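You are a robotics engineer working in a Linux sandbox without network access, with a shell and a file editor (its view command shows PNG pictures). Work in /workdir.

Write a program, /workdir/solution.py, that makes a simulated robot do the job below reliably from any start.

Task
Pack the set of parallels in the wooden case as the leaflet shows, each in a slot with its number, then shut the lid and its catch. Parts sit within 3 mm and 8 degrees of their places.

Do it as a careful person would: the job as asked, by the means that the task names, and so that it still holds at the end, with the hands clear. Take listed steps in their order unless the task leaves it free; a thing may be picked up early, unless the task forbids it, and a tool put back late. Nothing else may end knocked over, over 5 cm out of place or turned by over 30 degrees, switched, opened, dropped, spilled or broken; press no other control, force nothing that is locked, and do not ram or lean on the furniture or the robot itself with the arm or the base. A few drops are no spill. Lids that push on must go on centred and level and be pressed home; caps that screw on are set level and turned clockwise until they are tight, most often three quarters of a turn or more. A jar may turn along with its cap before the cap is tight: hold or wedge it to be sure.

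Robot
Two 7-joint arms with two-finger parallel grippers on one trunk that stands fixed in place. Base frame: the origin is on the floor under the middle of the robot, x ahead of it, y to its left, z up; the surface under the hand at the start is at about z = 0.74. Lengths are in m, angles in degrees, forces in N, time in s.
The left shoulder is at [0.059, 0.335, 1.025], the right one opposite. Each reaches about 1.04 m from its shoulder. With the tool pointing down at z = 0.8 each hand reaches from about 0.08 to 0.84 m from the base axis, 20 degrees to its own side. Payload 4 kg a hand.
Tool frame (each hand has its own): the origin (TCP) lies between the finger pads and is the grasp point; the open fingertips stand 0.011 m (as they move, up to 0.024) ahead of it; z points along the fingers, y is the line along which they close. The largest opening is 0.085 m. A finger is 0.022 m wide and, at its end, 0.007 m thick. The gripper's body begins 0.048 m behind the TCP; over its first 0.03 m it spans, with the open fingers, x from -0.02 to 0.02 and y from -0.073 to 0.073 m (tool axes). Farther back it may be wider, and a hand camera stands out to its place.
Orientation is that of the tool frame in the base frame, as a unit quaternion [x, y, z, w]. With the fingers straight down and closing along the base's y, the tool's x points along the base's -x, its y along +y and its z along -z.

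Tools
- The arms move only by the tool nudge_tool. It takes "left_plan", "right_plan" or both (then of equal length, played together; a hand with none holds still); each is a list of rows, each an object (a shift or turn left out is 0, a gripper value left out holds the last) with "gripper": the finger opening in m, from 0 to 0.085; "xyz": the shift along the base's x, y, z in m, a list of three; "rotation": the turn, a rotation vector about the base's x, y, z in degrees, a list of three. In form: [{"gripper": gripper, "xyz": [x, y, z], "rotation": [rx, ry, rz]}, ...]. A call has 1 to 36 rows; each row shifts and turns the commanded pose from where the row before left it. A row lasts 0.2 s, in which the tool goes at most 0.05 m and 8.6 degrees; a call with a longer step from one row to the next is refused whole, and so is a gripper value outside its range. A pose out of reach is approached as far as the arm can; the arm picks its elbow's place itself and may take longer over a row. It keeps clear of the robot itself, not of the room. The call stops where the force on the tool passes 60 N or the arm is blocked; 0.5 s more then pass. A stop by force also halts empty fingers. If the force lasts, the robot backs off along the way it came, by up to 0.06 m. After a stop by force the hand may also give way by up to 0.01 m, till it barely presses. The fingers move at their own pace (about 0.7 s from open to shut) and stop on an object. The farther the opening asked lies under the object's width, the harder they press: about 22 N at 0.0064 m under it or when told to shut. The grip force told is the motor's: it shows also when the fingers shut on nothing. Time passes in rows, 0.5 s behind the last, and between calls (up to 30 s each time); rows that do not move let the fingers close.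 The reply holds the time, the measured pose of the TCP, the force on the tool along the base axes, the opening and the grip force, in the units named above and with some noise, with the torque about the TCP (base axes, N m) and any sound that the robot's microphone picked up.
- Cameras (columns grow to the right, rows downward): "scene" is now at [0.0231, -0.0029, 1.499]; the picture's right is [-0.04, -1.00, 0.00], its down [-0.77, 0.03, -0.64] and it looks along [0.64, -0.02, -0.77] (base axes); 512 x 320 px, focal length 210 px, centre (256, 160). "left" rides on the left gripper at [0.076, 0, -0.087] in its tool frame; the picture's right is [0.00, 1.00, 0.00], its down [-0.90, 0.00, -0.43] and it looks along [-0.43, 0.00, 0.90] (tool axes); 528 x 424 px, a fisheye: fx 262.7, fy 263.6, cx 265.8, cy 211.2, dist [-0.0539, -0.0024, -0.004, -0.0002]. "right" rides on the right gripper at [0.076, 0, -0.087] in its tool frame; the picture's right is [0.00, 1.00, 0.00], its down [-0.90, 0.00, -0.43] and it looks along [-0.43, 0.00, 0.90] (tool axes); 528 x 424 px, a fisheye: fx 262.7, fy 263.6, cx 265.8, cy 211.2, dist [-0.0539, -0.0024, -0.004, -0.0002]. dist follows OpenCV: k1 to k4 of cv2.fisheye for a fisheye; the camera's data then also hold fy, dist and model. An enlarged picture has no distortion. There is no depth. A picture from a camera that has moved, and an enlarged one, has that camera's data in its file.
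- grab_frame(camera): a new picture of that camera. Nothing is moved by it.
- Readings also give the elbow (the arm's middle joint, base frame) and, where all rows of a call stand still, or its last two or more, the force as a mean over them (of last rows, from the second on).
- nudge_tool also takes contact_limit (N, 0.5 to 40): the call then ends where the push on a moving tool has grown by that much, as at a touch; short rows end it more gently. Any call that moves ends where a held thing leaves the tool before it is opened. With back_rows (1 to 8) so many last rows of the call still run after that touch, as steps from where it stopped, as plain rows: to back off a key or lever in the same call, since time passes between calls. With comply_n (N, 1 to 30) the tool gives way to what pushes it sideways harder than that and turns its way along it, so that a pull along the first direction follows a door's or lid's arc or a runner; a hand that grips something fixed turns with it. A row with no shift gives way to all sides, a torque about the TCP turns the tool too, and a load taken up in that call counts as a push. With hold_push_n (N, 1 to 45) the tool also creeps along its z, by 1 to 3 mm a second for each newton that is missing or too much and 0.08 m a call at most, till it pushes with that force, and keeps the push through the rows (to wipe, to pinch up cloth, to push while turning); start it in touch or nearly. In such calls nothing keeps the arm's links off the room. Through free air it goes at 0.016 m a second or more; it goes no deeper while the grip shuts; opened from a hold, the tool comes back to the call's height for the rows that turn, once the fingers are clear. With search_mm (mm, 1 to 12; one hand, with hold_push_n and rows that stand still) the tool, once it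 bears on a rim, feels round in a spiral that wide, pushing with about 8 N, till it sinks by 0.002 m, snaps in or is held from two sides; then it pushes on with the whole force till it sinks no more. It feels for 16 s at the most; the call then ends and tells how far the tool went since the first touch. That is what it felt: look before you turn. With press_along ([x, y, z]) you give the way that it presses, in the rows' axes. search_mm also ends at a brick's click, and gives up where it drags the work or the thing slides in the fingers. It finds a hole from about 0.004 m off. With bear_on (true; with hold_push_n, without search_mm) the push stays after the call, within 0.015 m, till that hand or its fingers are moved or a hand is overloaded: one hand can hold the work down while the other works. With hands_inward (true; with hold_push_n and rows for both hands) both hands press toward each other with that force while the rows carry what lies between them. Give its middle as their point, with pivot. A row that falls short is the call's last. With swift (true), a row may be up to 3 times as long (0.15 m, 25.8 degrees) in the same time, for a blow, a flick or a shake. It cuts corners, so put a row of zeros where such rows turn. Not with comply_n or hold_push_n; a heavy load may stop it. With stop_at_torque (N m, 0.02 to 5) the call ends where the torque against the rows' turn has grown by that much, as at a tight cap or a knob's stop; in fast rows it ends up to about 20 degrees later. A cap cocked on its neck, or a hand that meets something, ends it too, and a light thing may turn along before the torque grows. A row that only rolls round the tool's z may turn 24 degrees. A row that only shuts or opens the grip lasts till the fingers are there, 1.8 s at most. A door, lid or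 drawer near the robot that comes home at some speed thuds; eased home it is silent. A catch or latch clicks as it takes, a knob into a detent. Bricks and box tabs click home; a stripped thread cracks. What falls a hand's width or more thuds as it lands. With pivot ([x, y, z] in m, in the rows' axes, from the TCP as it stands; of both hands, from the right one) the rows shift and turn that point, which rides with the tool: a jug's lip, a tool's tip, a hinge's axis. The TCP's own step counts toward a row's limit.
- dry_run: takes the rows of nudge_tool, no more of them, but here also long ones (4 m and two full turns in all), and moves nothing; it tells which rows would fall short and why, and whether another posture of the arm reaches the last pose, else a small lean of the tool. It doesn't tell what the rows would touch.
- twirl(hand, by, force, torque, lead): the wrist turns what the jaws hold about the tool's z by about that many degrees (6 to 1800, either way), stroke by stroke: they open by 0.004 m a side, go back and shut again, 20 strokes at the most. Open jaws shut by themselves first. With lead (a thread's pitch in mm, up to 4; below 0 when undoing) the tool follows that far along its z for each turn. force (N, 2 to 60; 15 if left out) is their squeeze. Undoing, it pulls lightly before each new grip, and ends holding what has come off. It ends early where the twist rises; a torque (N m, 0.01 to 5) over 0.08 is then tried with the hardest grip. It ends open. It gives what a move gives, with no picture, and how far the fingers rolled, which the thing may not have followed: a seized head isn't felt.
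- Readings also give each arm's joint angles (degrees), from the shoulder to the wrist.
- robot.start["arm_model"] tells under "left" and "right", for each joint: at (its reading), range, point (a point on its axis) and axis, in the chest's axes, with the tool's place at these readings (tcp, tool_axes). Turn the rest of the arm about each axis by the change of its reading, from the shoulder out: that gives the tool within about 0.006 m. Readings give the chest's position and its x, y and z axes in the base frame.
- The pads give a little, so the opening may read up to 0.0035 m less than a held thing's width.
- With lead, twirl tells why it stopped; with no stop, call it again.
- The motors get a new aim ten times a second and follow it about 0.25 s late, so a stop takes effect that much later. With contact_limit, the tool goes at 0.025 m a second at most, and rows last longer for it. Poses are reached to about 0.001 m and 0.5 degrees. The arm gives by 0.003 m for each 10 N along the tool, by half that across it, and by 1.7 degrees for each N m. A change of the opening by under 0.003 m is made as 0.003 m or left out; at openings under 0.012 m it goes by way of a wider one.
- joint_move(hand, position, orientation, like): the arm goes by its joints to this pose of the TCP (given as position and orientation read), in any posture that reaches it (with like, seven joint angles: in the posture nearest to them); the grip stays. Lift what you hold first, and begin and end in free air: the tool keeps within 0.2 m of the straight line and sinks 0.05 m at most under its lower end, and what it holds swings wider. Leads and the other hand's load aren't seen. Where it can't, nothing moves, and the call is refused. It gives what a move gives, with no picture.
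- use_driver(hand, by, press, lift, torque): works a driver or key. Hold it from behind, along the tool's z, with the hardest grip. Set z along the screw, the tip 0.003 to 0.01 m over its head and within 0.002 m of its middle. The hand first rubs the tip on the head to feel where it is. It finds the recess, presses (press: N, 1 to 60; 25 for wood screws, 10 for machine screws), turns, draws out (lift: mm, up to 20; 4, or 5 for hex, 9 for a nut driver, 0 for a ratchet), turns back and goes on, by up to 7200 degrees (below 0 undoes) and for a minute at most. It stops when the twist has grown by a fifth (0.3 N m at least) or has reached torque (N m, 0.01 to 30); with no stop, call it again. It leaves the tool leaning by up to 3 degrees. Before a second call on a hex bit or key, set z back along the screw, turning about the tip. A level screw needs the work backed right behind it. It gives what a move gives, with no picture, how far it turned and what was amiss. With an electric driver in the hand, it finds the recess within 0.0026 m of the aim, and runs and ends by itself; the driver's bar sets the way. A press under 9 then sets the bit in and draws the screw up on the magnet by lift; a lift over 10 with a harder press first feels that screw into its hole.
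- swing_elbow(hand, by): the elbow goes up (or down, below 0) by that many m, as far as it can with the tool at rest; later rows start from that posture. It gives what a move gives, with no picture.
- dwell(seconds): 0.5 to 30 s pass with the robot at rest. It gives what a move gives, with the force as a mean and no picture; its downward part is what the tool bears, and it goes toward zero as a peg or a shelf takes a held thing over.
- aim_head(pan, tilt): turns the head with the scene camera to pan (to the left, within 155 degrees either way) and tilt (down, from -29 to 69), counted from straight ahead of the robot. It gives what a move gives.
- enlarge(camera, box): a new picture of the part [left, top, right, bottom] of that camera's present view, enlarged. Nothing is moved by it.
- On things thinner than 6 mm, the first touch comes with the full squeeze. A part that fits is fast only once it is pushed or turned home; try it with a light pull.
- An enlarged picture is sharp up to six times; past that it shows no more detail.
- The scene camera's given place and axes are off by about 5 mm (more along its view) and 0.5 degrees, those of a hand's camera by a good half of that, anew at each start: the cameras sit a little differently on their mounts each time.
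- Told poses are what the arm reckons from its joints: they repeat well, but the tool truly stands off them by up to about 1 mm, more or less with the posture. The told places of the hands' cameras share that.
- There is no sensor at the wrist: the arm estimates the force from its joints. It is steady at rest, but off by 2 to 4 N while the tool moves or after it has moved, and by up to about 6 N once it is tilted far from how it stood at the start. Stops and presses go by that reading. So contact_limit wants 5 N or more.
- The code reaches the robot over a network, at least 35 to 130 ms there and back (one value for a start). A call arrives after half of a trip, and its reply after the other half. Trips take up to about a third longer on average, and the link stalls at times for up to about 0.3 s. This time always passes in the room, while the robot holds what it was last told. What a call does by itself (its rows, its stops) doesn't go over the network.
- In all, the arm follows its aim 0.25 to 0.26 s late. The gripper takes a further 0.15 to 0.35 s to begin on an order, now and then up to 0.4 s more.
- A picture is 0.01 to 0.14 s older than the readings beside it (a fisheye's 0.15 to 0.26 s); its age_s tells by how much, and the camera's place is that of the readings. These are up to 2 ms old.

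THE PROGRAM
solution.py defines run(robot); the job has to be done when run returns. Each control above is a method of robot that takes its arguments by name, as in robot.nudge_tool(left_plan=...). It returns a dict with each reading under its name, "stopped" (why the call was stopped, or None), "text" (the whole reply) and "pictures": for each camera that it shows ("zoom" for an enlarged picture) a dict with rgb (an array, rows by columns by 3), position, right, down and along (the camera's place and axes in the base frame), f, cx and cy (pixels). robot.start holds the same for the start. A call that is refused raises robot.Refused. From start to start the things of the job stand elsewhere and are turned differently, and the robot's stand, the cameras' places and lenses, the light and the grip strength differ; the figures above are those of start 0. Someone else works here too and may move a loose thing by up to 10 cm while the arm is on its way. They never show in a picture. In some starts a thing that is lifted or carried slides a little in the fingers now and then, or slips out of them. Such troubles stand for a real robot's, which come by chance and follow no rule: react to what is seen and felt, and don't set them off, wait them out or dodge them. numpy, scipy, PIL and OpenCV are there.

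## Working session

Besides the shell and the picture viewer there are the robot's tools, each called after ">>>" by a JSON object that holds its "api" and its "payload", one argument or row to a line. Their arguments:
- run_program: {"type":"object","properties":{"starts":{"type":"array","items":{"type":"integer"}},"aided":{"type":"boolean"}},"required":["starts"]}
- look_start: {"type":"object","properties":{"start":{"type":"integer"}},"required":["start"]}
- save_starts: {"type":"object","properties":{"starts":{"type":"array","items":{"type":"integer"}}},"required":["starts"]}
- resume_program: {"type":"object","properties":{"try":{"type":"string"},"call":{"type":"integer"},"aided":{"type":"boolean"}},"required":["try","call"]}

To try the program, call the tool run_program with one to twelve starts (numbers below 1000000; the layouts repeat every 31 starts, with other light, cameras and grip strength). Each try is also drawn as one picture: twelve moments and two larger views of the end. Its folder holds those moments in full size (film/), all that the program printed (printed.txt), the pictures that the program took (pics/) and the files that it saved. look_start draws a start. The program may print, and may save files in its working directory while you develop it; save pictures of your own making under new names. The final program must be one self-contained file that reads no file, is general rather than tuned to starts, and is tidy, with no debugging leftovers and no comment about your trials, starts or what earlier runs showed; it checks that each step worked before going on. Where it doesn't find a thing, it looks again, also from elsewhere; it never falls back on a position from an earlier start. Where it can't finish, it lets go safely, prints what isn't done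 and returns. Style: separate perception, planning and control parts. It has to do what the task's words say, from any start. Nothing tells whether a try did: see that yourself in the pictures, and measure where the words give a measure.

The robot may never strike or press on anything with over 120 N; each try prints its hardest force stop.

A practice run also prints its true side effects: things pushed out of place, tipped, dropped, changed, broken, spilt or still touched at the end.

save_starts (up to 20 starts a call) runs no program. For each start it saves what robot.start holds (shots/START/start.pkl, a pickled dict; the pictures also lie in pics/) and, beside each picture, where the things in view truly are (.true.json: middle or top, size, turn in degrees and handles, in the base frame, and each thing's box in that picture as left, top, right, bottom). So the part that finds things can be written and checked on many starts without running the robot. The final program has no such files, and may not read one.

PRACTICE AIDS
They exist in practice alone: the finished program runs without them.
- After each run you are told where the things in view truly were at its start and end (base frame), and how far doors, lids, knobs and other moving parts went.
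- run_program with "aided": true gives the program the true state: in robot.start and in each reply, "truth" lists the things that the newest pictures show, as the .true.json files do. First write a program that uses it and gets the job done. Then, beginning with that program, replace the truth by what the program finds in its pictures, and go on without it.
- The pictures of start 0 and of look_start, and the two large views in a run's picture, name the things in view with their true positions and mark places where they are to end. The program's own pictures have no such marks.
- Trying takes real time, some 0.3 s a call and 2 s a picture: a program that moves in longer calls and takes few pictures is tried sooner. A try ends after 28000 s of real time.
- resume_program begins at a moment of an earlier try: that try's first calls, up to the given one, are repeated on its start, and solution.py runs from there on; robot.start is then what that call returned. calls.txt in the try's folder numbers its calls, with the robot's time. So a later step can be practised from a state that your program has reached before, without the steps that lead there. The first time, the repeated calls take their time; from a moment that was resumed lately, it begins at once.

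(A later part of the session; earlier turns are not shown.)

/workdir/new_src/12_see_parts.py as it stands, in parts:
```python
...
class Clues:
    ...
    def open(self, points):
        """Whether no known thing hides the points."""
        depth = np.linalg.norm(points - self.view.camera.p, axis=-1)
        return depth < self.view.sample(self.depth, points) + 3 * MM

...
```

View /workdir/pics/a.png

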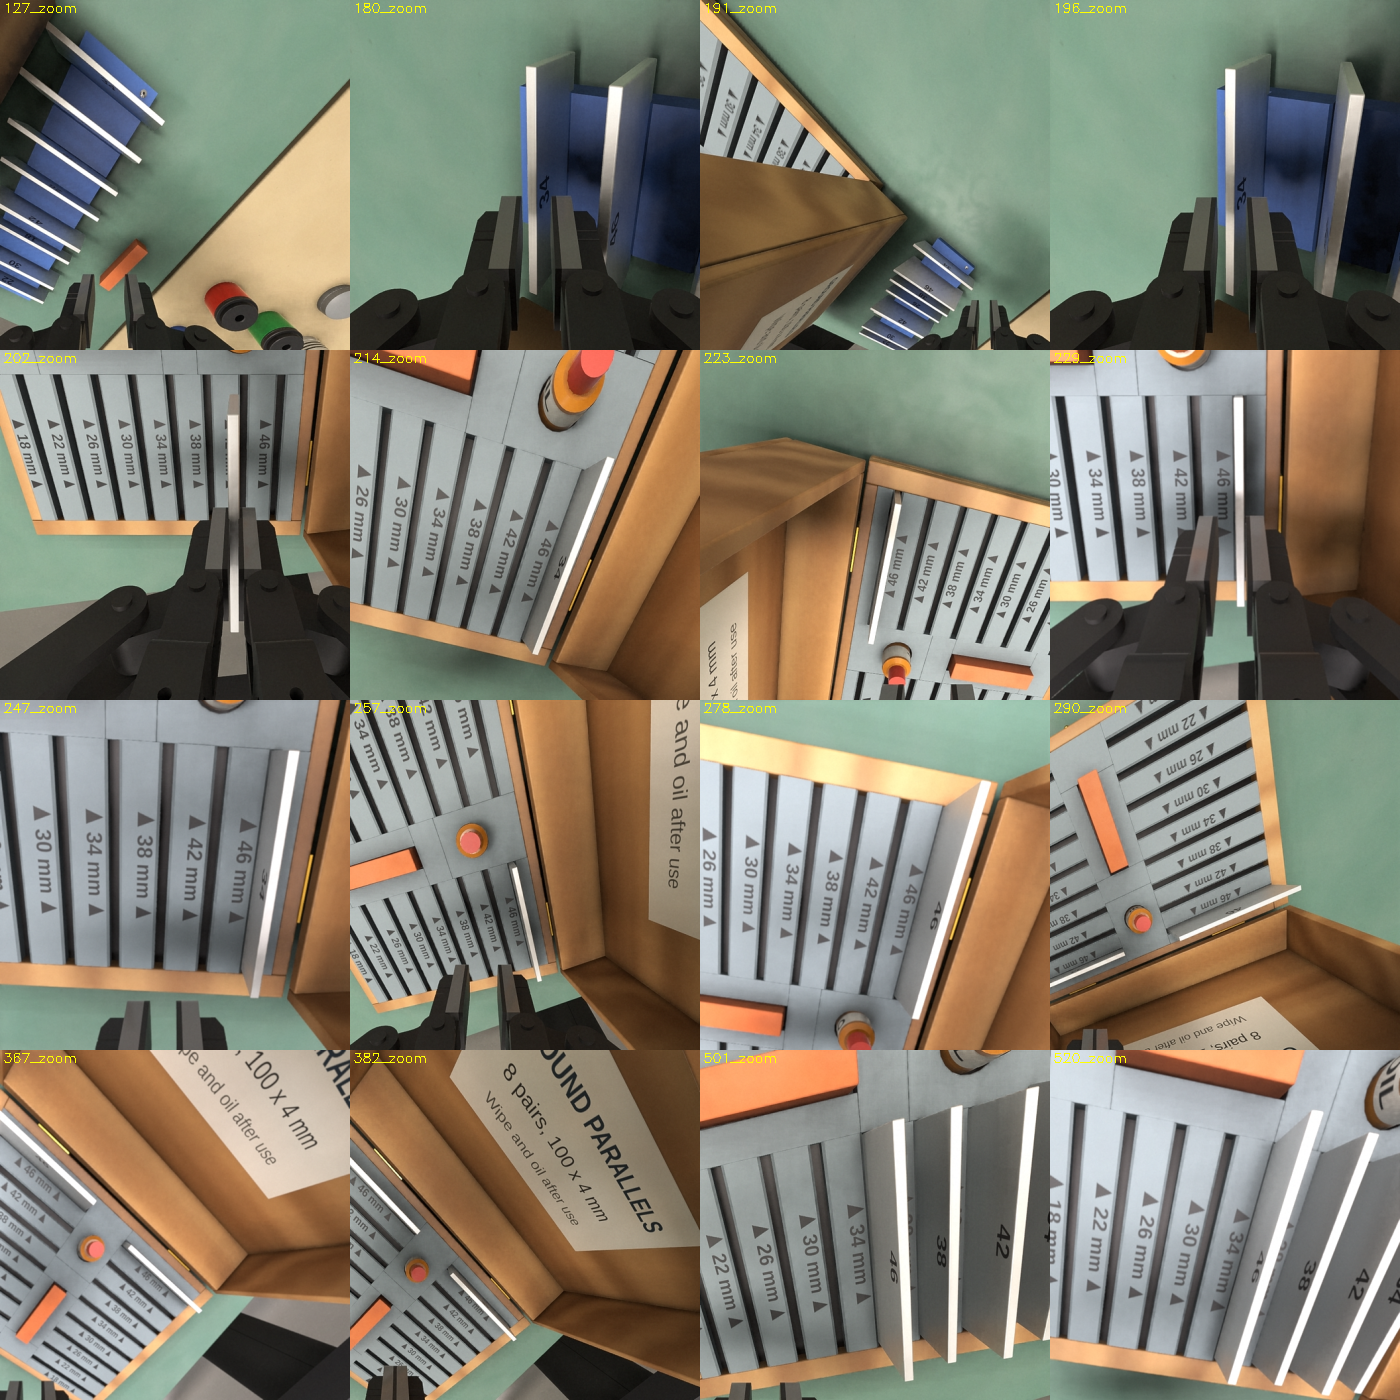

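```bash
cd /workdir; sed -n 5,10p runs/042_start321/log.txt | cut -c1-600; sed -n 36,63p runs/042_start321/log.txt | cut -c1-200;  sed -n 90,103p runs/042_start321/log.txt | cut -c1-200; sed -n 226,240p runs/042_start321/log.txt | cut -c1-200; sed -n 286,330p runs/042_start321/log.txt | cut -c1-200
```

```text
  70.1 v009 SPOTS oilstone [([0.678, 0.218], 164), ([0.516, -0.3], 1220), ([0.681, 0.259], 133), ([0.513, -0.297], 686), ([0.663, 0.257], 166)]
  93.9 v013   guess oilstone 0.4 0.44 [ 0.517 -0.298  0.75 ] [ 0. -0.  1.] 0.71 True
  93.9 v013   guess oilstone 0.35 0.44 [ 0.517 -0.298  0.75 ] [-0. -0.  1.] 0.71 True
  93.9 v013   guess oilstone 0.25 0.44 [ 0.517 -0.298  0.75 ] [ 0. -0. -1.] 0.72 True
  93.9 v013   guess oilstone 0.1 0.42 [ 0.517 -0.298  0.75 ] [-0.  0. -1.] 0.74 True
  93.9 v013   guess oilstone 0.03 0.05 [ 0.517 -0.301  0.753] [ 0.01  0.92 -0.4 ] 0.74 True
 236.7 v031 TROUBLE the oilstone slipped out of the fingers
 247.6 v035   guess 34 mm parallel 0.49 0.38 [ 0.678 -0.196  0.773] [-0.08  0.    1.  ] 0.75 True
 247.6 v035   guess 34 mm parallel 0.45 0.47 [ 0.678 -0.194  0.777] [-0. -0.  1.] 0.76 True
 247.6 v035   guess 34 mm parallel 0.44 0.35 [ 0.678 -0.193  0.772] [0. 0. 1.] 0.59 False
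 247.6 v035   guess 34 mm parallel 0.41 0.47 [ 0.678 -0.195  0.777] [-0.  0.  1.] 0.76 True
 247.6 v035   guess oilstone 0.4 0.45 [ 0.576 -0.302  0.75 ] [-0.  0.  1.] 0.77 True
 247.6 v035   guess 46 mm parallel 0.35 0.47 [ 0.678 -0.195  0.77 ] [-0. -0.  1.] 0.78 True
 247.6 v035   guess oilstone 0.4 0.45 [ 0.576 -0.302  0.75 ] [-0.  0.  1.] 0.77 True
 247.6 v035   guess oilstone 0.35 0.46 [ 0.576 -0.302  0.75 ] [0. 0. 1.] 0.77 True
 247.6 v035   guess oilstone 0.32 0.45 [ 0.577 -0.302  0.75 ] [-0. -0. -1.] 0.79 True
 247.6 v035   guess oilstone 0.27 0.44 [ 0.577 -0.302  0.75 ] [ 0. -0.  1.] 0.8 True
 247.6 v035   guess 46 mm parallel 0.26 -0.07 [ 0.709 -0.199  0.767] [ 0. -0.  1.] 0.37 False
 247.6 v035   guess 46 mm parallel 0.26 0.25 [ 0.72  -0.195  0.761] [-0.01 -0.46  0.89] 0.79 True
 247.6 v035   guess 46 mm parallel 0.26 -0.07 [ 0.709 -0.199  0.767] [ 0. -0.  1.] 0.37 False
 247.6 v035   guess 46 mm parallel 0.26 0.25 [ 0.72  -0.195  0.761] [-0.01 -0.46  0.89] 0.79 True
 247.6 v035   guess 46 mm parallel 0.23 -0.16 [ 0.707 -0.203  0.778] [ 0. -0.  1.] 0.23 False
 247.6 v035   guess 46 mm parallel 0.2 -0.09 [ 0.707 -0.201  0.773] [ 0. -0.  1.] 0.31 False
 247.6 v035   guess 46 mm parallel 0.19 0.23 [ 0.721 -0.195  0.762] [0.01 0.49 0.87] 0.77 True
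 247.6 v035   guess 46 mm parallel 0.18 -0.18 [ 0.707 -0.202  0.775] [0. 0. 1.] 0.26 False
 247.6 v035 FOUND oilstone near [ 0.627  -0.2948] 4 moved ['34', '46']
 288.4 v037   elbow right 0.03539592772776734
 297.0 v039   guess oilstone 0.52 0.42 [ 0.576 -0.302  0.75 ] [0. 0. 1.] 0.78 True
 297.0 v039   guess oilstone 0.46 0.43 [ 0.576 -0.302  0.75 ] [0. 0. 1.] 0.78 True
 297.0 v039   guess oilstone 0.44 0.42 [ 0.576 -0.302  0.75 ] [-0. -0.  1.] 0.78 True
 297.0 v039   guess oilstone 0.34 0.42 [ 0.576 -0.302  0.75 ] [0. 0. 1.] 0.79 True
 297.0 v039   guess oilstone 0.2 0.12 [ 0.576 -0.304  0.752] [0.07 0.31 0.95] 0.79 True
 297.0 v039   guess oilstone 0.19 0.15 [ 0.576 -0.304  0.751] [ 0.02  0.31 -0.95] 0.8 True
 297.0 v039 FOUND oilstone near [ 0.5763 -0.3018] 4 moved []
 384.7 v049 TROUBLE the 46 mm parallel did not come between the fingers
 397.4 v053   guess 34 mm parallel 0.56 0.48 [ 0.673 -0.195  0.776] [0.   0.25 0.97] 0.78 True
 397.4 v053   guess 34 mm parallel 0.56 0.48 [ 0.673 -0.195  0.776] [0.   0.27 0.96] 0.75 True
 397.4 v053   guess 34 mm parallel 0.54 0.48 [ 0.673 -0.195  0.775] [-0.   -0.25  0.97] 0.8 True
 397.4 v053   guess 34 mm parallel 0.51 0.47 [ 0.672 -0.195  0.776] [-0.01  0.18  0.98] 0.78 True
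 397.4 v053   guess 34 mm parallel 0.51 0.45 [ 0.672 -0.195  0.774] [ 0.04 -0.21  0.98] 0.79 True
 397.4 v053   guess 46 mm parallel 0.4 0.31 [ 0.721 -0.196  0.761] [-0.01 -0.43  0.9 ] 0.75 True
 397.4 v053   guess 46 mm parallel 0.4 0.31 [ 0.721 -0.196  0.761] [-0.01 -0.43  0.9 ] 0.75 True
 397.4 v053   guess 46 mm parallel 0.39 0.3 [ 0.721 -0.196  0.761] [0.   0.45 0.89] 0.73 True
 397.4 v053   guess 46 mm parallel 0.35 0.27 [ 0.721 -0.196  0.762] [-0.   -0.45  0.89] 0.62 True
 397.4 v053   guess 46 mm parallel 0.34 0.3 [ 0.721 -0.195  0.76 ] [ 0.   -0.45  0.89] 0.75 False
 397.4 v053   guess 46 mm parallel 0.21 0.11 [ 0.722 -0.196  0.767] [-0.01  0.41  0.91] 0.28 True
 397.4 v053   guess 46 mm parallel 0.2 0.2 [ 0.749 -0.022  0.771] [ 0.04 -0.1  -0.99] 0.05 True
 397.4 v053 FOUND 46 mm parallel near [ 0.7099 -0.195 ] 4 moved ['34']
 887.1 v112   pinch 0.0043 [1.8 4.6 1.8]
 890.0 v113   case [0.7, 0.0, 0.0, 0.0, 0.0, 0.1]
 890.0 v113   held [(0.62, [-0.7, -0.1, -0.1, -0.0, -0.0, -0.0]), (0.57, [-0.8, -0.1, -0.8, -0.0, 0.0, -0.0]), (0.55, [-0.9, -0.0, -3.0, 0.0, 2.7, 0.0])]
 893.5 v114   case [-0.1, -0.0, -0.1, 0.0, 0.0, -0.0]
 893.5 v114   held [(0.66, [-0.7, -0.1, -0.2, 0.0, -0.0, 0.0]), (0.63, [-0.9, -0.0, -0.8, 0.0, 0.0, 0.1]), (0.59, [-0.9, 0.0, -2.7, 0.0, 2.6, 0.1])]
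 895.3 v114   stage True [0.2, -0.1, -0.1, 0.3, 0.1, 0.0] [-1.3  2.  -0.7]
 896.6 v114   stage True [-1.0, 0.1, -0.1, -0.1, 0.1, -0.0] [-1.4  1.3  2.1]
 899.2 v114   stage True [0.6, -0.3, -0.0, 0.0, -0.3, -0.0] [0.6 0.1 0.8]
 901.0 v114   seat [2.2, 0.3, -4.8, 0.2, -0.7, -0.1] [-0.2  1.4  5.5]
 907.3 v115   case [0.1, -0.7, 0.1, 0.0, 0.0, -0.1]
 907.3 v115   seated [0.41 0.33 0.29 0.16 0.34 0.39]
 913.8 v116 TAKE 42 mm parallel right [-0.1, -0.0, -0.1, 0.0, -0.0, -0.1] 0.75 cost 1.06 grip [0.0, 0.0, 3.9]
 917.9 v116   pinch 0.0041 [-0.8  0.2  1.1]
 932.7 v117   case [-0.4, 0.3, -0.0, 0.0, 0.0, 0.1]
 932.7 v117   held [(0.61, [0.0, -0.1, -0.6, -0.0, -0.0, -0.0]), (0.57, [-0.1, -0.1, -0.8, -0.0, 0.0, -0.0]), (0.46, [-0.0, -0.1, -0.6, -0.0, -0.1, -0.0])]
1075.3 v132   pinch 0.0041 [-2.6  1.   2. ]
1088.2 v133   case [0.1, 0.2, -0.1, 0.0, 0.0, 0.2]
1088.2 v133   held [(0.38, [1.2, -0.1, -0.0, 0.0, -0.0, 0.0]), (0.57, [-0.8, -0.0, -7.2, 0.0, -0.0, 0.0]), (0.5, [1.0, -0.1, -3.4, 0.0, -2.8, 0.0])]
1090.9 v134   case [0.1, 0.1, 0.0, 0.0, 0.0, -0.0]
1090.9 v134   held [(0.46, [1.1, -0.0, -0.1, 0.0, -0.0, 0.0]), (0.61, [-0.6, 0.1, -7.1, 0.0, -0.0, 0.1]), (0.56, [0.9, -0.0, -3.6, 0.0, -2.9, 0.1])]
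1092.7 v134   stage True [0.5, -0.1, 1.4, 0.2, 0.4, 0.3] [-1.6 -1.2  1.3]
1093.9 v134   stage True [0.2, -0.2, 1.7, 0.0, 0.0, -0.2] [ 0.2 -0.5  3.8]
1096.5 v134   stage True [-0.1, 0.6, 5.7, 0.2, 0.1, -0.1] [-1.3 -2.7 13.7]
1098.2 v134   seat [0.5, 0.6, 10.1, 0.1, -0.1, -0.1] [-2.7  0.6  2.5]
1104.2 v135   case [-0.2, -0.3, 0.1, 0.0, 0.0, -0.0]
1104.2 v135   seated [0.2  0.48 0.29 0.2  0.27 0.01]
1107.0 v136   case [0.2, 0.2, 0.0, 0.0, 0.0, -0.1]
1107.0 v136   seated [0.28 0.48 0.31 0.36 0.29 0.12]
1107.0 v136 TROUBLE the 34 mm parallel does not sit right in its place
1116.8 v137 TAKE 34 mm parallel left [2.2, 0.6, 0.0, 0.0, -0.0, -0.1] 0.51 cost 2.18 grip [0.0, 0.0, 11.9]
1120.5 v137   pinch 0.0041 [-0.3  1.   1.2]
1123.2 v138   case [-0.3, 0.5, 0.0, 0.0, 0.0, 0.1]
1123.2 v138   held [(0.42, [-0.4, -0.0, 0.0, -0.0, -0.0, -0.0]), (0.4, [-1.6, 0.1, -4.3, -0.0, 0.0, -0.0]), (0.38, [-0.2, -0.1, 1.2, -0.0, 0.8, -0.0])]
1126.2 v139   case [-0.0, -0.2, -0.0, 0.0, 0.0, -0.0]
1126.2 v139   held [(0.47, [-0.3, -0.0, 0.0, -0.0, -0.0, 0.0]), (0.43, [-1.6, 0.1, -4.5, 0.0, -0.0, -0.0]), (0.41, [-0.2, -0.0, 1.2, -0.0, 0.9, 0.0])]
1128.0 v139   stage True [-0.1, -0.5, -0.2, -0.4, -0.2, -0.3] [ 1.1  0.7 -0.1]
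1129.3 v139   stage True [0.0, -0.2, 0.2, 0.2, 0.1, 0.2] [ 0.5 -0.7 -0.4]
1132.0 v139   stage True [-1.1, -0.1, 4.5, 0.0, -0.0, 0.1] [-3.1  0.3  8.3]
1133.6 v139   seat [0.1, -0.2, 9.0, 0.1, 0.1, 0.1] [0.4 0.  1.6]
1139.2 v140   case [-0.2, 0.1, 0.1, 0.0, 0.0, 0.0]
1139.2 v140   seated [0.25 0.42 0.35 0.13 0.35 0.12]
1141.9 v141   case [-0.0, -0.1, -0.1, 0.0, 0.0, -0.1]
1141.9 v141   seated [0.49 0.47 0.47 0.19 0.48 0.19]
1147.8 v142 TAKE 34 mm parallel left [0.5, 0.0, -0.1, -0.0, -0.0, 0.0] 0.56 cost 1.3 grip [-4.2, 0.0, 3.6]
1151.6 v142   pinch 0.0041 [1.1 0.5 0.9]
1158.3 v143   case [0.1, 0.7, 0.0, 0.0, 0.0, -0.0]
1158.3 v143   held [(0.64, [-0.1, -0.1, -0.1, -0.0, -0.0, -0.0]), (0.59, [-0.4, -0.2, -0.8, -0.0, 0.0, -0.0]), (0.49, [-0.2, -0.1, -0.1, -0.0, -0.2, -0.0])]
1161.4 v144   case [-0.3, -0.1, -0.0, 0.0, 0.0, -0.0]
1161.4 v144   held [(0.68, [-0.2, -0.1, -0.1, 0.0, 0.0, -0.0]), (0.63, [-0.4, -0.1, -0.8, 0.0, 0.0, -0.0]), (0.54, [-0.2, -0.1, -0.4, 0.0, 0.3, -0.0])]
1163.1 v144   stage True [-0.9, -0.1, 0.8, -0.3, -0.2, -0.4] [1.7 0.4 0.4]
1164.3 v144   stage True [0.5, 0.7, -0.5, 0.2, 0.1, 0.2] [0.4 0.2 0.9]
1167.0 v144   stage True [-0.7, -0.3, 0.7, 0.0, -0.1, 0.1] [-1.   0.7 -0.2]
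1168.8 v144   seat [0.6, -0.7, 0.1, 0.1, -0.1, 0.1] [-6.8  4.2  9.4]
1175.3 v145   case [0.3, -0.2, 0.0, 0.0, 0.0, 0.0]
1175.3 v145   seated [0.6  0.3  0.4  0.3  0.35 0.11]
1179.6 v146 TAKE 30 mm parallel left [0.1, -0.1, -0.0, 0.0, -0.0, 0.0] 0.57 cost 1.38 grip [0.0, 0.0, 11.9]
1183.3 v146   pinch 0.0041 [-0.1 -0.3  0.7]
1189.2 v147   case [-0.6, -0.4, 0.2, 0.0, 0.0, -0.2]
1189.2 v147   held [(0.48, [1.2, -0.2, -0.1, 0.0, 0.0, 0.0]), (0.54, [-0.2, -0.2, -5.7, 0.0, 0.0, 0.1]), (0.44, [-0.2, -0.1, -5.7, 0.0, 0.0, 0.0])]
1192.1 v148   case [0.4, 0.5, -0.1, 0.0, 0.0, 0.2]
```

```bash
cd /workdir && cat src/12_see_parts.py
```

```text
# ---- the bench and the loose parts ----------------------------------------------------
def blobs(mask, least):
    count, labels, stats, _ = cv2.connectedComponentsWithStats(mask.astype(np.uint8))
    return [labels == k for k in range(1, count) if stats[k, cv2.CC_STAT_AREA] >= least]


def footprint(points):
    """The least level rectangle around some points: its frame, length and width."""
    middle, spans, angle = cv2.minAreaRect(points[:, :2].astype(np.float32))
    yaw = wrap((angle + (90 if spans[0] < spans[1] else 0)) * DEG, np.pi)
    return Frame.level(*middle, points[0, 2], yaw), max(spans), min(spans)


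def blanked(view, image, boxes):
    """A copy of an image of a view, with zeros where the boxes and the fingers show."""
    image = image.copy()
    for box in list(boxes) + view.fingers:
        pixels = np.clip(view.project(box.points(0.03)), -2000, 2000).astype(np.int32)
        cv2.fillConvexPoly(image, cv2.convexHull(pixels), 0)
    return image


class BenchMap:
    """A picture laid flat on the bench, without the parts of it that some boxes take up."""

    def __init__(self, view, screens):
        self.view = view
        self.patch = Patch(Frame.level(0.67, 0.0, TABLE_Z), (0.42, 0.66), 1.5 * MM)
        rgb = view.colours(self.patch.points)
        clear = blanked(view, np.ones(view.rgb.shape[:2], np.float32), screens)
        self.seen = (view.sample(clear, self.patch.points) > 0.5) & (rgb.max(axis=-1) > 45)
        self.red, self.blue = np.moveaxis(cv2.blur(hues(rgb), (2, 2)) - view.tint, -1, 0)
        self.green = self.seen & (np.hypot(self.red, self.blue) < 0.13)
        self.light = brightness(rgb) - np.median(brightness(rgb)[self.green])

    def racks(self):
        """The blue racks on the green, each with a mark for how well it shows."""
        blue = ~spread(~spread(self.seen & (self.blue > 0.45), 8), 8)
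        for blob in blobs(blue, 4000):
            top = self.view.at_height(self.patch.points[blob], TABLE_Z + RACK_SIZE[2])
            frame, length, width = footprint(top)
            miss = abs(length - RACK_SIZE[0]) + abs(width - RACK_SIZE[1])
            around = spread(blob, 10) & ~spread(blob, 4) & self.seen & (self.blue < 0.4)
            if miss < 0.06 and self.green[around].sum() > 0.4 * around.sum():
                sight = frame.p - self.view.camera.p
                yield 1 - 10 * miss + 0.3 * np.linalg.norm(sight[:2]) / sight[2], frame

    def top(self):
        """Points of the bench that show green."""
        return self.patch.points[~spread(~self.green, 4)][:, :2]

    def leaflet(self, bench):
        """The foot of the leaflet on the bench: its length and a frame at its right end; or None."""
        paper = self.seen & (self.light > 0.25) & (np.hypot(self.red - 0.35, self.blue - 0.08) < 0.2)
        paper &= bench.distance(self.patch.points) < 0
        paper = ~spread(~spread(spread(~spread(~paper, 3), 3), 6), 6)
        sheets = blobs(paper, 2500)
        if not sheets:
            return None
        feet = []
        for axes in (Frame.level(0.0, 0.0, 0.0, yaw * DEG) for yaw in range(-15, 16)):
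            points = axes.local(self.patch.points[max(sheets, key=np.sum)])
            feet.append((points[points[:, 0] < points[:, 0].min() + 10 * MM], axes))
        foot, axes = max(feet, key=lambda foot: len(foot[0]))
        return np.ptp(foot[:, 1]), axes @ Frame(foot.min(axis=0))


def block_outline(kind, height, eye):
    """The edges of a block that an eye sees; the face that looks at it counts the most."""
    half, faces = np.r_[kind.size[:2], height] / 2 - kind.bevel, []
    for axis, sign in itertools.product(range(3), (1, -1)):
        spans = np.delete(np.diag(half), axis, axis=0)
        centre = sign * half[axis] * np.eye(3)[axis] - height / 2 * UP
        sight = unit(eye - centre)
        u, v = spans - np.outer(spans @ sight, sight)
        breadth = 2 * np.linalg.norm(np.cross(u, v)) / max(np.linalg.norm(u), np.linalg.norm(v))
        if sign * sight[axis] > 0 and breadth > 1.5 * MM:
            faces.append((sign * sight[axis], sides(centre + rectangle(1, 1)[:, :2] @ spans)))
    lines = {}
    for rank, (_, edges) in enumerate(sorted(faces, key=lambda face: -face[0])):
        for a, b in edges:
            lines.setdefault(tuple((a + b).round(6)), trace([(a, b)], 4 if rank else 12))
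    return np.vstack(list(lines.values()))


def bottle_outline(height, eye):
    """The rims and the flanks of the oil bottle that an eye sees."""
    cap, body = BOTTLE.top[0] / 2, BOTTLE.size[0] / 2
    outward = np.array([heading(a * DEG) for a in range(0, 360, 15)])
    parts = []
    for radius, depth, whole in ((cap, 0, eye[2] > 0), (cap, CAP_HEIGHT, False),
                                 (body, BOTTLE_SHOULDER, eye[2] > 0), (body, height, eye[2] < -height)):
        rim = np.stack([radius * outward - depth * UP, np.cross(UP, outward)], axis=1)
        parts.append(rim[whole | (outward @ eye > radius)])
    if np.linalg.norm(eye[:2]) > 0.3 * np.linalg.norm(eye):
        across = unit(np.cross(UP, eye))
        parts.append(trace([(s * r * across - a * UP, s * r * across - b * UP) for s in (1, -1)
                            for r, a, b in ((cap, 0, CAP_HEIGHT), (body, BOTTLE_SHOULDER, height))], 5))
    return np.vstack(parts)


def fit_part(views, kind, frame, freedom, screens=(), sunk=0.0):
    """A part's frame near the given one, and how clearly it shows there, from 0 to 1.

    The freedom counts in level axes, x heading the way of the part's.
    """
    level, height = Frame.level(*frame.p, frame.yaw), kind.height - sunk
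    tilt, eyes = level.inverse() @ frame, [frame.local(view.camera.p) for view in views]
    outlines = [bottle_outline(height, eye) if kind.is_round else block_outline(kind, height, eye)
                for eye in eyes]
    fitted, support = fit_outline(views, [o @ tilt.R.T for o in outlines], level, freedom, screens)
    return fitted @ tilt, support.mean()


def fit_held(view, kind, frame):
    """The frame of a part in the fingers: as it was gripped, slid down or, seldom, turned."""
    pads, fits = [box.grown(1.3 * MM) for box in view.fingers[::3]], []
    for drop, freedom, doubt in ((0, leeway(0.8, 0.4, 0.3, 0, 0.15, 0.2), 0.0),
                                 (5, leeway(0.8, 0.4, 1.4, 0, 0.15, 0.2), 0.04),
                                 (3, leeway(2.0, 0.4, 2.5, 0, 3.0, 0.2), 0.15)):
        fitted, clear = fit_part([view], kind, frame.shifted(-drop * MM * UP), freedom, pads)
        fits.append((clear - doubt, fitted))
    log('  held', [(round(c, 2), show(frame.inverse() @ f)) for c, f in fits])
    clear, fitted = max(fits, key=lambda fit: fit[0])
    return fitted if clear > 0.3 else frame


def tipped(kind, seat, side):
    """The frame of a parallel that leans to one side as far as its slot lets it."""
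    return seat.turned(side * SLOT_LEAN * seat.R[:, 0], seat((3 * MM - kind.height) * UP))


def find_at_seat(view, kind, seat, screens):
    """The seat if a part shows upright in it; its frame if it leans or is on the rim; else None."""
    lying, fits = [(seat, 0.6, 0.0), (seat.shifted(RECESS_DEPTH * UP), 1.5, 0.0)], []
    for end in () if kind.is_round else (-1, 1):
        foot = seat([end * kind.size[0] / 2, 0.0, -kind.height])
        tilted = seat.turned(end * RECESS_DEPTH / kind.size[0] * seat.R[:, 1], foot)
        lying.append((tilted.shifted(-end * 3 * MM * seat.R[:, 0]), 2.0, 0.0))
        if kind.height * np.tan(SLOT_LEAN) > kind.size[1]:
            lying.append((tipped(kind, seat, end), 0.6, 0.1))
    for frame, along, doubt in lying:
        freedom = leeway(along, 0.7, 0.3, 0, 0.1, 0.3)
        fitted, clear = fit_part([view], kind, frame, freedom, screens, RECESS_DEPTH)
        fits.append((clear - doubt, seat if frame is seat else fitted))
    log('  seated', np.round([fit[0] for fit in fits], 2))
    clear, frame = max(fits, key=lambda fit: fit[0])
    return frame if clear > 0.38 else None


def find_parallels(view, rack):
    """For each parallel that stands across a rack, its frame and clearness if of each size."""
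    kind, step = PARALLELS[34], 0.5 * MM
    around = Frame.level(*rack.p[:2], RACK_FLOOR_Z + kind.height, rack.yaw + np.pi / 2)
    fine = Patch(around, np.array(kind.top) / 2 + 4 * MM, step)
    pattern = np.float32((np.abs(fine.xy) < np.array(kind.top) / 2).all(axis=-1))
    places = Patch(around, (12 * MM, RACK_SIZE[0] / 2 + 10 * MM), step)
    flat = view.colours(Patch(around, (fine.count + places.count) * step, step).points).mean(axis=-1)
    scores = cv2.matchTemplate(flat, cv2.GaussianBlur(pattern, (0, 0), 1.0), cv2.TM_CCOEFF_NORMED)
    outline, found = trace(sides(rectangle(*np.array(kind.top) / 2)), 12), []
    while scores.max() > 0.45:
        _, (column, row) = peak(scores)
        scores[max(int(row) - 20, 0):int(row) + 21] = 0
        fits = []
        for kind in PARALLELS.values():
            top = Frame(view.at_height(places.point(column, row), RACK_FLOOR_Z + kind.height), around.R)
            frame, support = fit_outline([view], [outline], top, leeway(2, 0.6, 0, 0, 0, 0.7))
            fits.append((frame, support.mean()))
        if max(clear for _, clear in fits) > 0.45:
            found.append(fits)
    return found


def name_parallels(found):
    """The parts that best explain such fits, with at most a pair of each size."""
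    clear = np.array([[clear for _, clear in fits] for fits in found]).reshape(-1, len(SIZES))
    rows, columns = linear_sum_assignment(np.repeat(clear, 2, axis=1), maximize=True)
    return [Part(PARALLELS[SIZES[k]], found[row][k][0]) for row, k in zip(rows, columns // 2)]


# ---- searching for a part that may lie anyhow -----------------------------------------
def sightings(view, kind, top, screens):
    """Points of the bench where a wide picture has the colour of a kind, with the areas."""
    beyond = np.array([-15 if 'steel' in kind.colours else 45, -15]) * MM    # the floor is grey too
    height = kind.height / 2 if kind.is_round else 10 * MM
    patch = Patch(Frame(np.r_[top.frame.p[:2], TABLE_Z + height]), top.half[:2] + beyond, 1.5 * MM)
    mask = view.sample(blanked(view, view.mask(kind.colours), screens), patch.points) > 0.5
    for blob in blobs(spread(mask, 3), 100):
        solid = blob & ~spread(~mask, 1)
        if solid.sum() > 5:
            yield patch.points[solid].mean(axis=0), (blob & mask).sum() * patch.step ** 2


def frame_along(origin, x):
    """A frame with a given x axis and a level y axis."""
    y = unit(np.cross(UP, x) + 1e-9)
    return Frame(origin, np.array([x, y, np.cross(x, y)]).T)


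def gaps(points, boxes):
    return np.min([box.distance(points) for box in boxes], axis=0)


def block_edges(half, step):
    """Points along the twelve edges of a block, and for each the axis along which it runs."""
    points, runs = [], []
    for run, signs in itertools.product(range(3), itertools.product((-1, 1), repeat=2)):
        ticks = np.linspace(-1, 1, int(2 * half[run] / step) + 2)[1:-1]
        points += [np.insert(np.array(signs, float), run, tick) * half for tick in ticks]
        runs += [run] * len(ticks)
    return np.array(points), np.array(runs)


class Clues:
    """An enlarged picture, with what the known things hide in it and which edges they explain."""

    def __init__(self, view, fixtures, parts):
        self.view, size = view, np.array(view.rgb.shape[1::-1])
        grid = np.dstack(np.meshgrid(*[np.arange(1, count, 3) for count in size]))
        rays = unit(np.dstack([(grid - view.centre) / view.focal, np.ones(grid.shape[:2])])) @ view.camera.R.T
        boxes = [part.box() for part in parts]
        depth = np.min([box.entry(view.camera.p, rays) for box in fixtures + boxes + view.fingers], axis=0)
        self.depth = cv2.resize(np.float32(np.minimum(depth, 2)), size, interpolation=cv2.INTER_NEAREST)
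        known = np.zeros(size[::-1], bool)
        for box in boxes:
            points = box.frame(block_edges(box.half, MM)[0])
            pixels = view.project(points[self.open(points[None])[0]])
            columns, rows = pixels.round().clip(0, size - 1).astype(int).T
            known[rows, columns] = True
        self.fresh = np.float32(1 - 0.85 * spread(known, 3))

    def open(self, points):
        """Whether no known thing hides the points."""
        depth = np.linalg.norm(points - self.view.camera.p, axis=-1)
        return depth < self.view.sample(self.depth, points) + 3 * MM

    def edges(self, points, along):
        """How clearly edges show at the points, and how much that tells."""
        return self.view.edges(points, along), self.open(points) * self.view.sample(self.fresh, points)


def free_edges(clues, length, colours, solids):
    """Frames on edges of a length and colour that no known thing explains, x along them."""
    ends = []
    for a, b in itertools.combinations([clue.view for clue in clues], 2):
        normals = unit(np.cross(b.lines[:, 0], b.lines[:, 1]))
        depths = normals @ (b.camera.p - a.camera.p) / (a.lines @ normals.T)
        ends.append((a.camera.p + a.lines[:, :, None] * depths[..., None]).swapaxes(1, 2).reshape(-1, 2, 3))
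    ends = np.vstack(ends)
    middles, spans = ends.mean(axis=1), ends[:, 1] - ends[:, 0]
    sizes = np.linalg.norm(spans, axis=1)
    heights = middles[:, 2] - TABLE_Z
    likely = (heights > 0) & (heights < 0.11) & (sizes > 0.25 * length) & (sizes < 1.1 * length)
    likely[likely] = gaps(middles[likely], solids) > 0.5 * MM
    if not likely.any():
        return []
    middles, ways = middles[likely, None][:30000], unit(spans[likely, None])[:30000]
    points = middles + ways * np.linspace(-length, length, 81)[:, None]
    clear, weight = np.array([clue.edges(points, ways) for clue in clues]).swapaxes(0, 1)
    clear *= [clue.view.sample(np.float32(spread(clue.view.mask(colours), 3)), points) for clue in clues]
    support = ((clear * weight).sum(axis=0) + 0.1) / (weight.sum(axis=0) + 1)
    scores = sliding_window_view(support, 45, axis=1) @ np.r_[-2, -2, np.ones(41), -2, -2] / 41
    frames = []
    for k in np.argsort(-scores.max(axis=1))[:600]:
        middle, way = points[k, scores[k].argmax() + 22], ways[k, 0]
        tips = middle + np.outer([-0.5, 0.5], length * way)
        apart = (np.abs(frame.local(tips) * [0.04, 1, 1]).max() > 2.5 * MM for frame in frames)
        if len(frames) < 24 and all(apart):
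            frames.append(frame_along(middle, way))
    return frames


def rate_blocks(clues, kind, frames):
    """How much blocks at some frames explain of the pictures.

    Steel faces that look up are bright and plain, with clear edges; the others mirror the bench.
    """
    half = np.array(kind.size) / 2
    axes = np.array([frame.R for frame in frames])
    middles = np.array([frame.p for frame in frames]) - half[2] * axes[:, :, 2]
    local, runs = block_edges(half, 5 * MM)
    normals = np.sign(local) * (1 - np.eye(3)[runs])
    inner = half * list(itertools.product(np.linspace(-0.9, 0.9, 10), (-1, 1), (-0.65, -0.2, 0.2, 0.65)))
    total = 0.0
    for clue in clues:
        eyes = np.einsum('ni,nij->nj', clue.view.camera.p - middles, axes)[:, None]
        facing = normals * unit(eyes - local)
        expected = 0.12 + 0.3 * np.clip(normals * axes[:, None, 2] * (facing > 0), 0, 1).max(axis=-1)
        points = middles[:, None] + local @ axes.transpose(0, 2, 1)
        clear, weight = clue.edges(points, axes[:, :, runs].swapaxes(1, 2))
        total = total + ((clear - expected) * weight * np.clip(facing.max(axis=-1) / 0.25, 0, 1)).sum(axis=1)
        points, side = middles[:, None] + inner @ axes.transpose(0, 2, 1), np.sign(inner[:, 1])
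        weight = clue.open(points) * np.clip(side * axes[:, 2:, 1], 0, 1) * (side * unit(eyes)[..., 1] > 0.25)
        clear = np.maximum(*[clue.view.edges(points, axes[:, None, :, run]) for run in (0, 2)])
        total = total - (clear * weight).sum(axis=1)
    return total / len(clues) / 40


def resting_frames(edge, run, kind, solids, floors):
    """Frames in which a block rests on known things, with an edge along one of its axes there."""
    half, order = np.array(kind.size) / 2, np.roll(np.arange(3), run)
    axes = np.vstack([edge.R @ turn(np.outer(np.arange(0, 360, 3) * DEG, [1, 0, 0]))[:, :, order]] * 2)
    corners = np.repeat([[0, 1, 1], [0, -1, 1]], 120, axis=0)[:, order] * half
    middles = edge.p - np.einsum('nij,nj->ni', axes, corners)
    points = middles[:, None] + Box(Frame(np.zeros(3)), half).points(12 * MM) @ axes.transpose(0, 2, 1)
    near = [boxes[:1] + [box for box in boxes if box.distance(edge.p) < 0.11] for boxes in (floors, solids)]
    under, around = [gaps(points, boxes).min(axis=1) for boxes in near]
    rests = (under > -2.5 * MM) & (around < 4 * MM)
    return [Frame(middle + half[2] * R[:, 2], R) for middle, R in zip(middles[rests], axes[rests])]


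def nudged_frames(part):
    """Frames in which an upright part may be after a knock: slid along or tipped sideways."""
    foot = part.frame(-part.kind.height * UP)
    return [part.frame.turned(roll * DEG * part.frame.R[:, 0], foot).shifted(slide * MM * part.frame.R[:, 0])
            for roll in np.arange(-24, 24.1, 1.5) for slide in range(-20, 21, 4)]


def bottle_guesses(views, near, screens):
    """Frames in which the pictures may show the oil bottle, by its red cap and amber body."""
    def carve(colours, middle, half):
        masks = [blanked(view, view.mask(colours), screens) for view in views]
        patch = Patch(Frame(np.r_[middle[:2], TABLE_Z]), (half, half), 1.5 * MM)
        points = patch.points + np.arange(0, 0.09, 1.5 * MM)[:, None, None, None] * UP
        flat = points.reshape(-1, points.shape[2], 3)
        votes = np.sum([view.sample(mask, flat) > 0.5 for view, mask in zip(views, masks)], axis=0)
        return points, votes.reshape(points.shape[:3])

    points, votes = carve(('cap', 'stone'), near, 0.12)
    fill = uniform_filter(votes ** 2.0, 7) - uniform_filter(votes ** 2.0, 21)
    if fill.max() < 1:
        return []
    cap = points[np.unravel_index(fill.argmax(), fill.shape)]
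    cap = points[(np.linalg.norm(points - cap, axis=-1) < 12 * MM) & (votes == votes.max())].mean(axis=0)
    points, votes = carve(('oil',), cap, 0.04)
    body = points[(np.linalg.norm(points - cap, axis=-1) < 40 * MM) & (votes >= max(votes.max(), 2))]
    ways = [UP, *unit((cap - body.mean(axis=0)) * [[1, 1, 1], [1, 1, 0]])] if len(body) else [UP]
    return [frame_along(cap + CAP_HEIGHT / 2 * way, way) @ Frame(np.zeros(3), turn([0.0, np.pi / 2, 0.0]))
            for way in ways]


def flipped(kind, frame):
    return frame @ Frame(-kind.height * UP, turn([np.pi, 0.0, 0.0]))


def ink_under_top(views, kind, frame):
    """How much print shows where a parallel has its number, just under its top."""
    ink = []
    for view in views:
        face = np.array([0.0, np.sign(frame.local(view.camera.p)[1]) * kind.size[1] / 2, -5 * MM])
        patch = Patch(frame @ Frame(face, turn([np.pi / 2, 0.0, 0.0])), (7 * MM, 1.5 * MM), 0.25 * MM)
        ink.append(brightness(view.colours(patch.points)).std())
    return np.median(ink)


def settled(kind, frame):
    """The frame made level and set on the floor under it, as far as it nearly is so."""
    corners, axis = kind.box(frame).points(), np.abs(frame.R[2]).argmax()
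    level = frame.turned(upturn(frame.R[:, axis] * np.sign(frame.R[2, axis])), corners.mean(axis=0))
    if np.linalg.norm(kind.box(level).points() - corners, axis=1).max() > 2 * MM:
        return frame
    rises = FLOORS - kind.box(level).points()[:, 2].min()
    rise = rises[np.abs(rises).argmin()]
    return level.shifted(rise * UP) if abs(rise) < 2 * MM else level


def colour_share(views, kind, frame, screens):
    """How much of a block's uppermost face the pictures show, and in the block's colour."""
    half, axis = np.array(kind.size) / 2, np.abs(frame.R[2]).argmax()
    out = np.eye(3)[axis]
    face = Box(kind.box(frame).frame @ Frame(np.sign(frame.R[2, axis]) * half * out), (half - MM) * (1 - out))
    points = face.points(4 * MM)[None]
    return np.mean([view.sample(view.mask(kind.colours), points) * view.shows(points, screens)
                    for view in views])


def find_bottle(views, near, screens):
    """The frame of the oil bottle, however it lies, if some close pictures show it; or None."""
    fits = [fit_part(views, BOTTLE, guess, leeway(2, 2, 3, 6, 6, 6), screens)
            for guess in bottle_guesses(views, near, screens)]
    frame, clear = max(fits, key=lambda fit: fit[1], default=(None, 0.0))
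    return settled(BOTTLE, frame) if clear > 0.33 else None


def is_rightly_sized(clues, kind, frame):
    """Whether no parallel of the next size explains the pictures clearly better."""
    rivals = [rate_blocks(clues, other, [frame, frame @ Frame((other.height - kind.height) * UP)]).max()
              for other in PARALLELS.values() if 0 < abs(other.height - kind.height) < 5 * MM]
    return kind is STONE or max(rivals) < rate_blocks(clues, kind, [frame])[0] + 0.03


def seem_moved(views, bench):
    """The loose blocks whose places some close pictures show, but not the blocks themselves."""
    clues = [Clues(view, bench.furniture(), []) for view in views]
    return [part for part in bench.loose() if not part.kind.is_round
            and sum(view.shows(part.frame.p, bench.screens(without=part), 40) for view in views) > 1
            and rate_blocks(clues, part.kind, [part.frame])[0] < 0.12]


def seen_leans(views, bench):
    """Each packed parallel with its frame in some close pictures: upright, or tipped in its slot."""
    clues = [Clues(view, bench.furniture(), []) for view in views]
    for part in bench.packed(*PARALLELS.values()):
        seat = bench.case @ part.kind.seat(part.seat)
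        frames = [seat, tipped(part.kind, seat, -1), tipped(part.kind, seat, 1)]
        yield part, frames[np.argmax(rate_blocks(clues, part.kind, frames) + [0.05, 0, 0])]


def fallen_home(clues, bench):
    """The blocks that the bench lacks and that show in their seats."""
    parts = [Part(kind, bench.case @ kind.seat(seat))
             for kind in bench.missing() for seat in bench.free_seats(kind)]
    return [part for part in parts if rate_blocks(clues, part.kind, [part.frame])[0] > 0.2]


def kinship(bench, kind, frame):
    """A bonus for a block about where one of its kind was, and a penalty where another lost one was.

    A parallel in a groove looks like a lower one on the groove's edge, so their past must tell.
    """
    middle = kind.box(frame).frame.p
    before = {part.kind for part in bench.former if part.box().distance(middle) < 8 * MM
              and np.abs(np.diag(part.frame.R.T @ frame.R)).min() > np.cos(30 * DEG)}
    return 0.1 if kind in before else -0.1 * bool(before & set(bench.missing()))


def find_block(views, bench):
    """A block that the bench lacks and some close pictures show, or None.

    A seated parallel also looks like one that leans, with the edge of a slot for its own.
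    """
    solids, floors, screens = bench.boxes(), bench.boxes(sunk=RECESS_DEPTH), bench.screens()
    clues = [Clues(view, bench.furniture(), bench.parts) for view in views]
    edges, guesses, fits = cache(partial(free_edges, clues, solids=solids)), [], []
    for kind in bench.missing()[:4]:
        groups = [resting_frames(edge, run, kind, solids, floors)
                  for run in ((0,) if kind is STONE else (0, 2))
                  for edge in edges(kind.size[run], kind.colours)]
        groups += [nudged_frames(part) for part in bench.former
                   if part.kind is kind and any(view.shows(part.frame.p) for view in views)]
        for frames in filter(None, groups):
            rates = rate_blocks(clues, kind, frames)
            guess = frames[rates.argmax()]
            if rates.max() > 0.02:
                guesses.append((rates.max() + kinship(bench, kind, guess), kind, guess))
    for _, kind, guess in sorted(guesses, key=lambda guess: -guess[0])[:6]:
        frame = settled(kind, fit_part(views, kind, guess, leeway(2, 0.6, 0.6, 2, 0.7, 0.5), screens)[0])
        rate = rate_blocks(clues, kind, [frame])[0]
        log('  guess', kind.name, round(_, 2), round(rate, 2), kind.box(frame).frame.p.round(3), frame.R[2].round(2), round(float(colour_share(views, kind, frame, screens)), 2), is_rightly_sized(clues, kind, frame))
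        if (rate > 0.2 and colour_share(views, kind, frame, screens) > 0.25
                and is_rightly_sized(clues, kind, frame)):
            is_level = np.abs(frame.R[2]).max() > 0.9999
            fits.append((rate + kinship(bench, kind, frame) + 0.04 * is_level, kind, frame))
    seated = next(iter(fallen_home(clues, bench)), None)
    fits = [fit for fit in fits if seated is None or abs(fit[2].R[2, 1]) < 0.2]
    if not fits:
        return seated
    rate, kind, frame = max(fits, key=lambda fit: fit[0])
    log(rate=rate)
    ways, lying = (frame, flipped(kind, frame)), kind is not STONE and abs(frame.R[2, 2]) < 0.9
    return Part(kind, max(ways, key=lambda way: ink_under_top(views, kind, way) if lying else way.R[2, 2]))
```

```bash
cd /workdir && cat > dev/racks.py <<'EOF'
import glob,sys,ast,re
L=(26,18,38,22,34,46,30,42); R=(22,30,18,42,26,38,46,34); n=0
for f in sorted(glob.glob('/workdir/runs/0[3-9]*_start*/log.txt')):
    for line in open(f):
        if ' RACK ' in line:
            parts=ast.literal_eval(line.split('RACK',1)[1].strip()); n+=1
            left=[int(k) for k,p in sorted((p for p in parts if p[1][1]>0),key=lambda p:p[1][0])]
            right=[int(k) for k,p in sorted((p for p in parts if p[1][1]<0),key=lambda p:p[1][0])]
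            if tuple(left)!=L or tuple(right)!=R: print(f.split('/')[-2],int(f.split('/')[-2].split('start')[1])%31,left,right)
print(n)
EOF
python3 dev/racks.py; grep RACK runs/042_start321/log.txt runs/042_start317/log.txt | cut -c1-700
```

```text
042_start321 11 [26, 18, 38, 22, 34, 46, 30, 42] [22, 30, 18, 42, 26, 38, 34, 46]
88
runs/042_start321/log.txt:  70.1 v009 RACK [('30', [519.0, -195.0]), ('42', [582.0, -195.0]), ('26', [614.0, -195.0]), ('18', [550.0, -195.0]), ('38', [646.0, -195.0]), ('22', [487.0, -195.0]), ('34', [682.0, -197.0]), ('46', [704.0, -197.0]), ('30', [678.0, 345.0]), ('34', [614.0, 345.0]), ('46', [646.0, 345.0]), ('26', [487.0, 345.0]), ('22', [582.0, 345.0]), ('42', [710.0, 346.0]), ('38', [550.0, 345.0]), ('18', [518.0, 345.0])]
runs/042_start317/log.txt:  61.7 v009 RACK [('38', [647.0, -245.0]), ('34', [711.0, -245.0]), ('30', [519.0, -245.0]), ('26', [615.0, -245.0]), ('46', [679.0, -245.0]), ('18', [551.0, -245.0]), ('22', [487.0, -245.0]), ('42', [583.0, -245.0]), ('30', [677.0, 295.0]), ('38', [550.0, 295.0]), ('34', [613.0, 295.0]), ('46', [645.0, 295.0]), ('42', [709.0, 295.0]), ('22', [581.0, 295.0]), ('26', [486.0, 295.0]), ('18', [518.0, 295.0])]
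```

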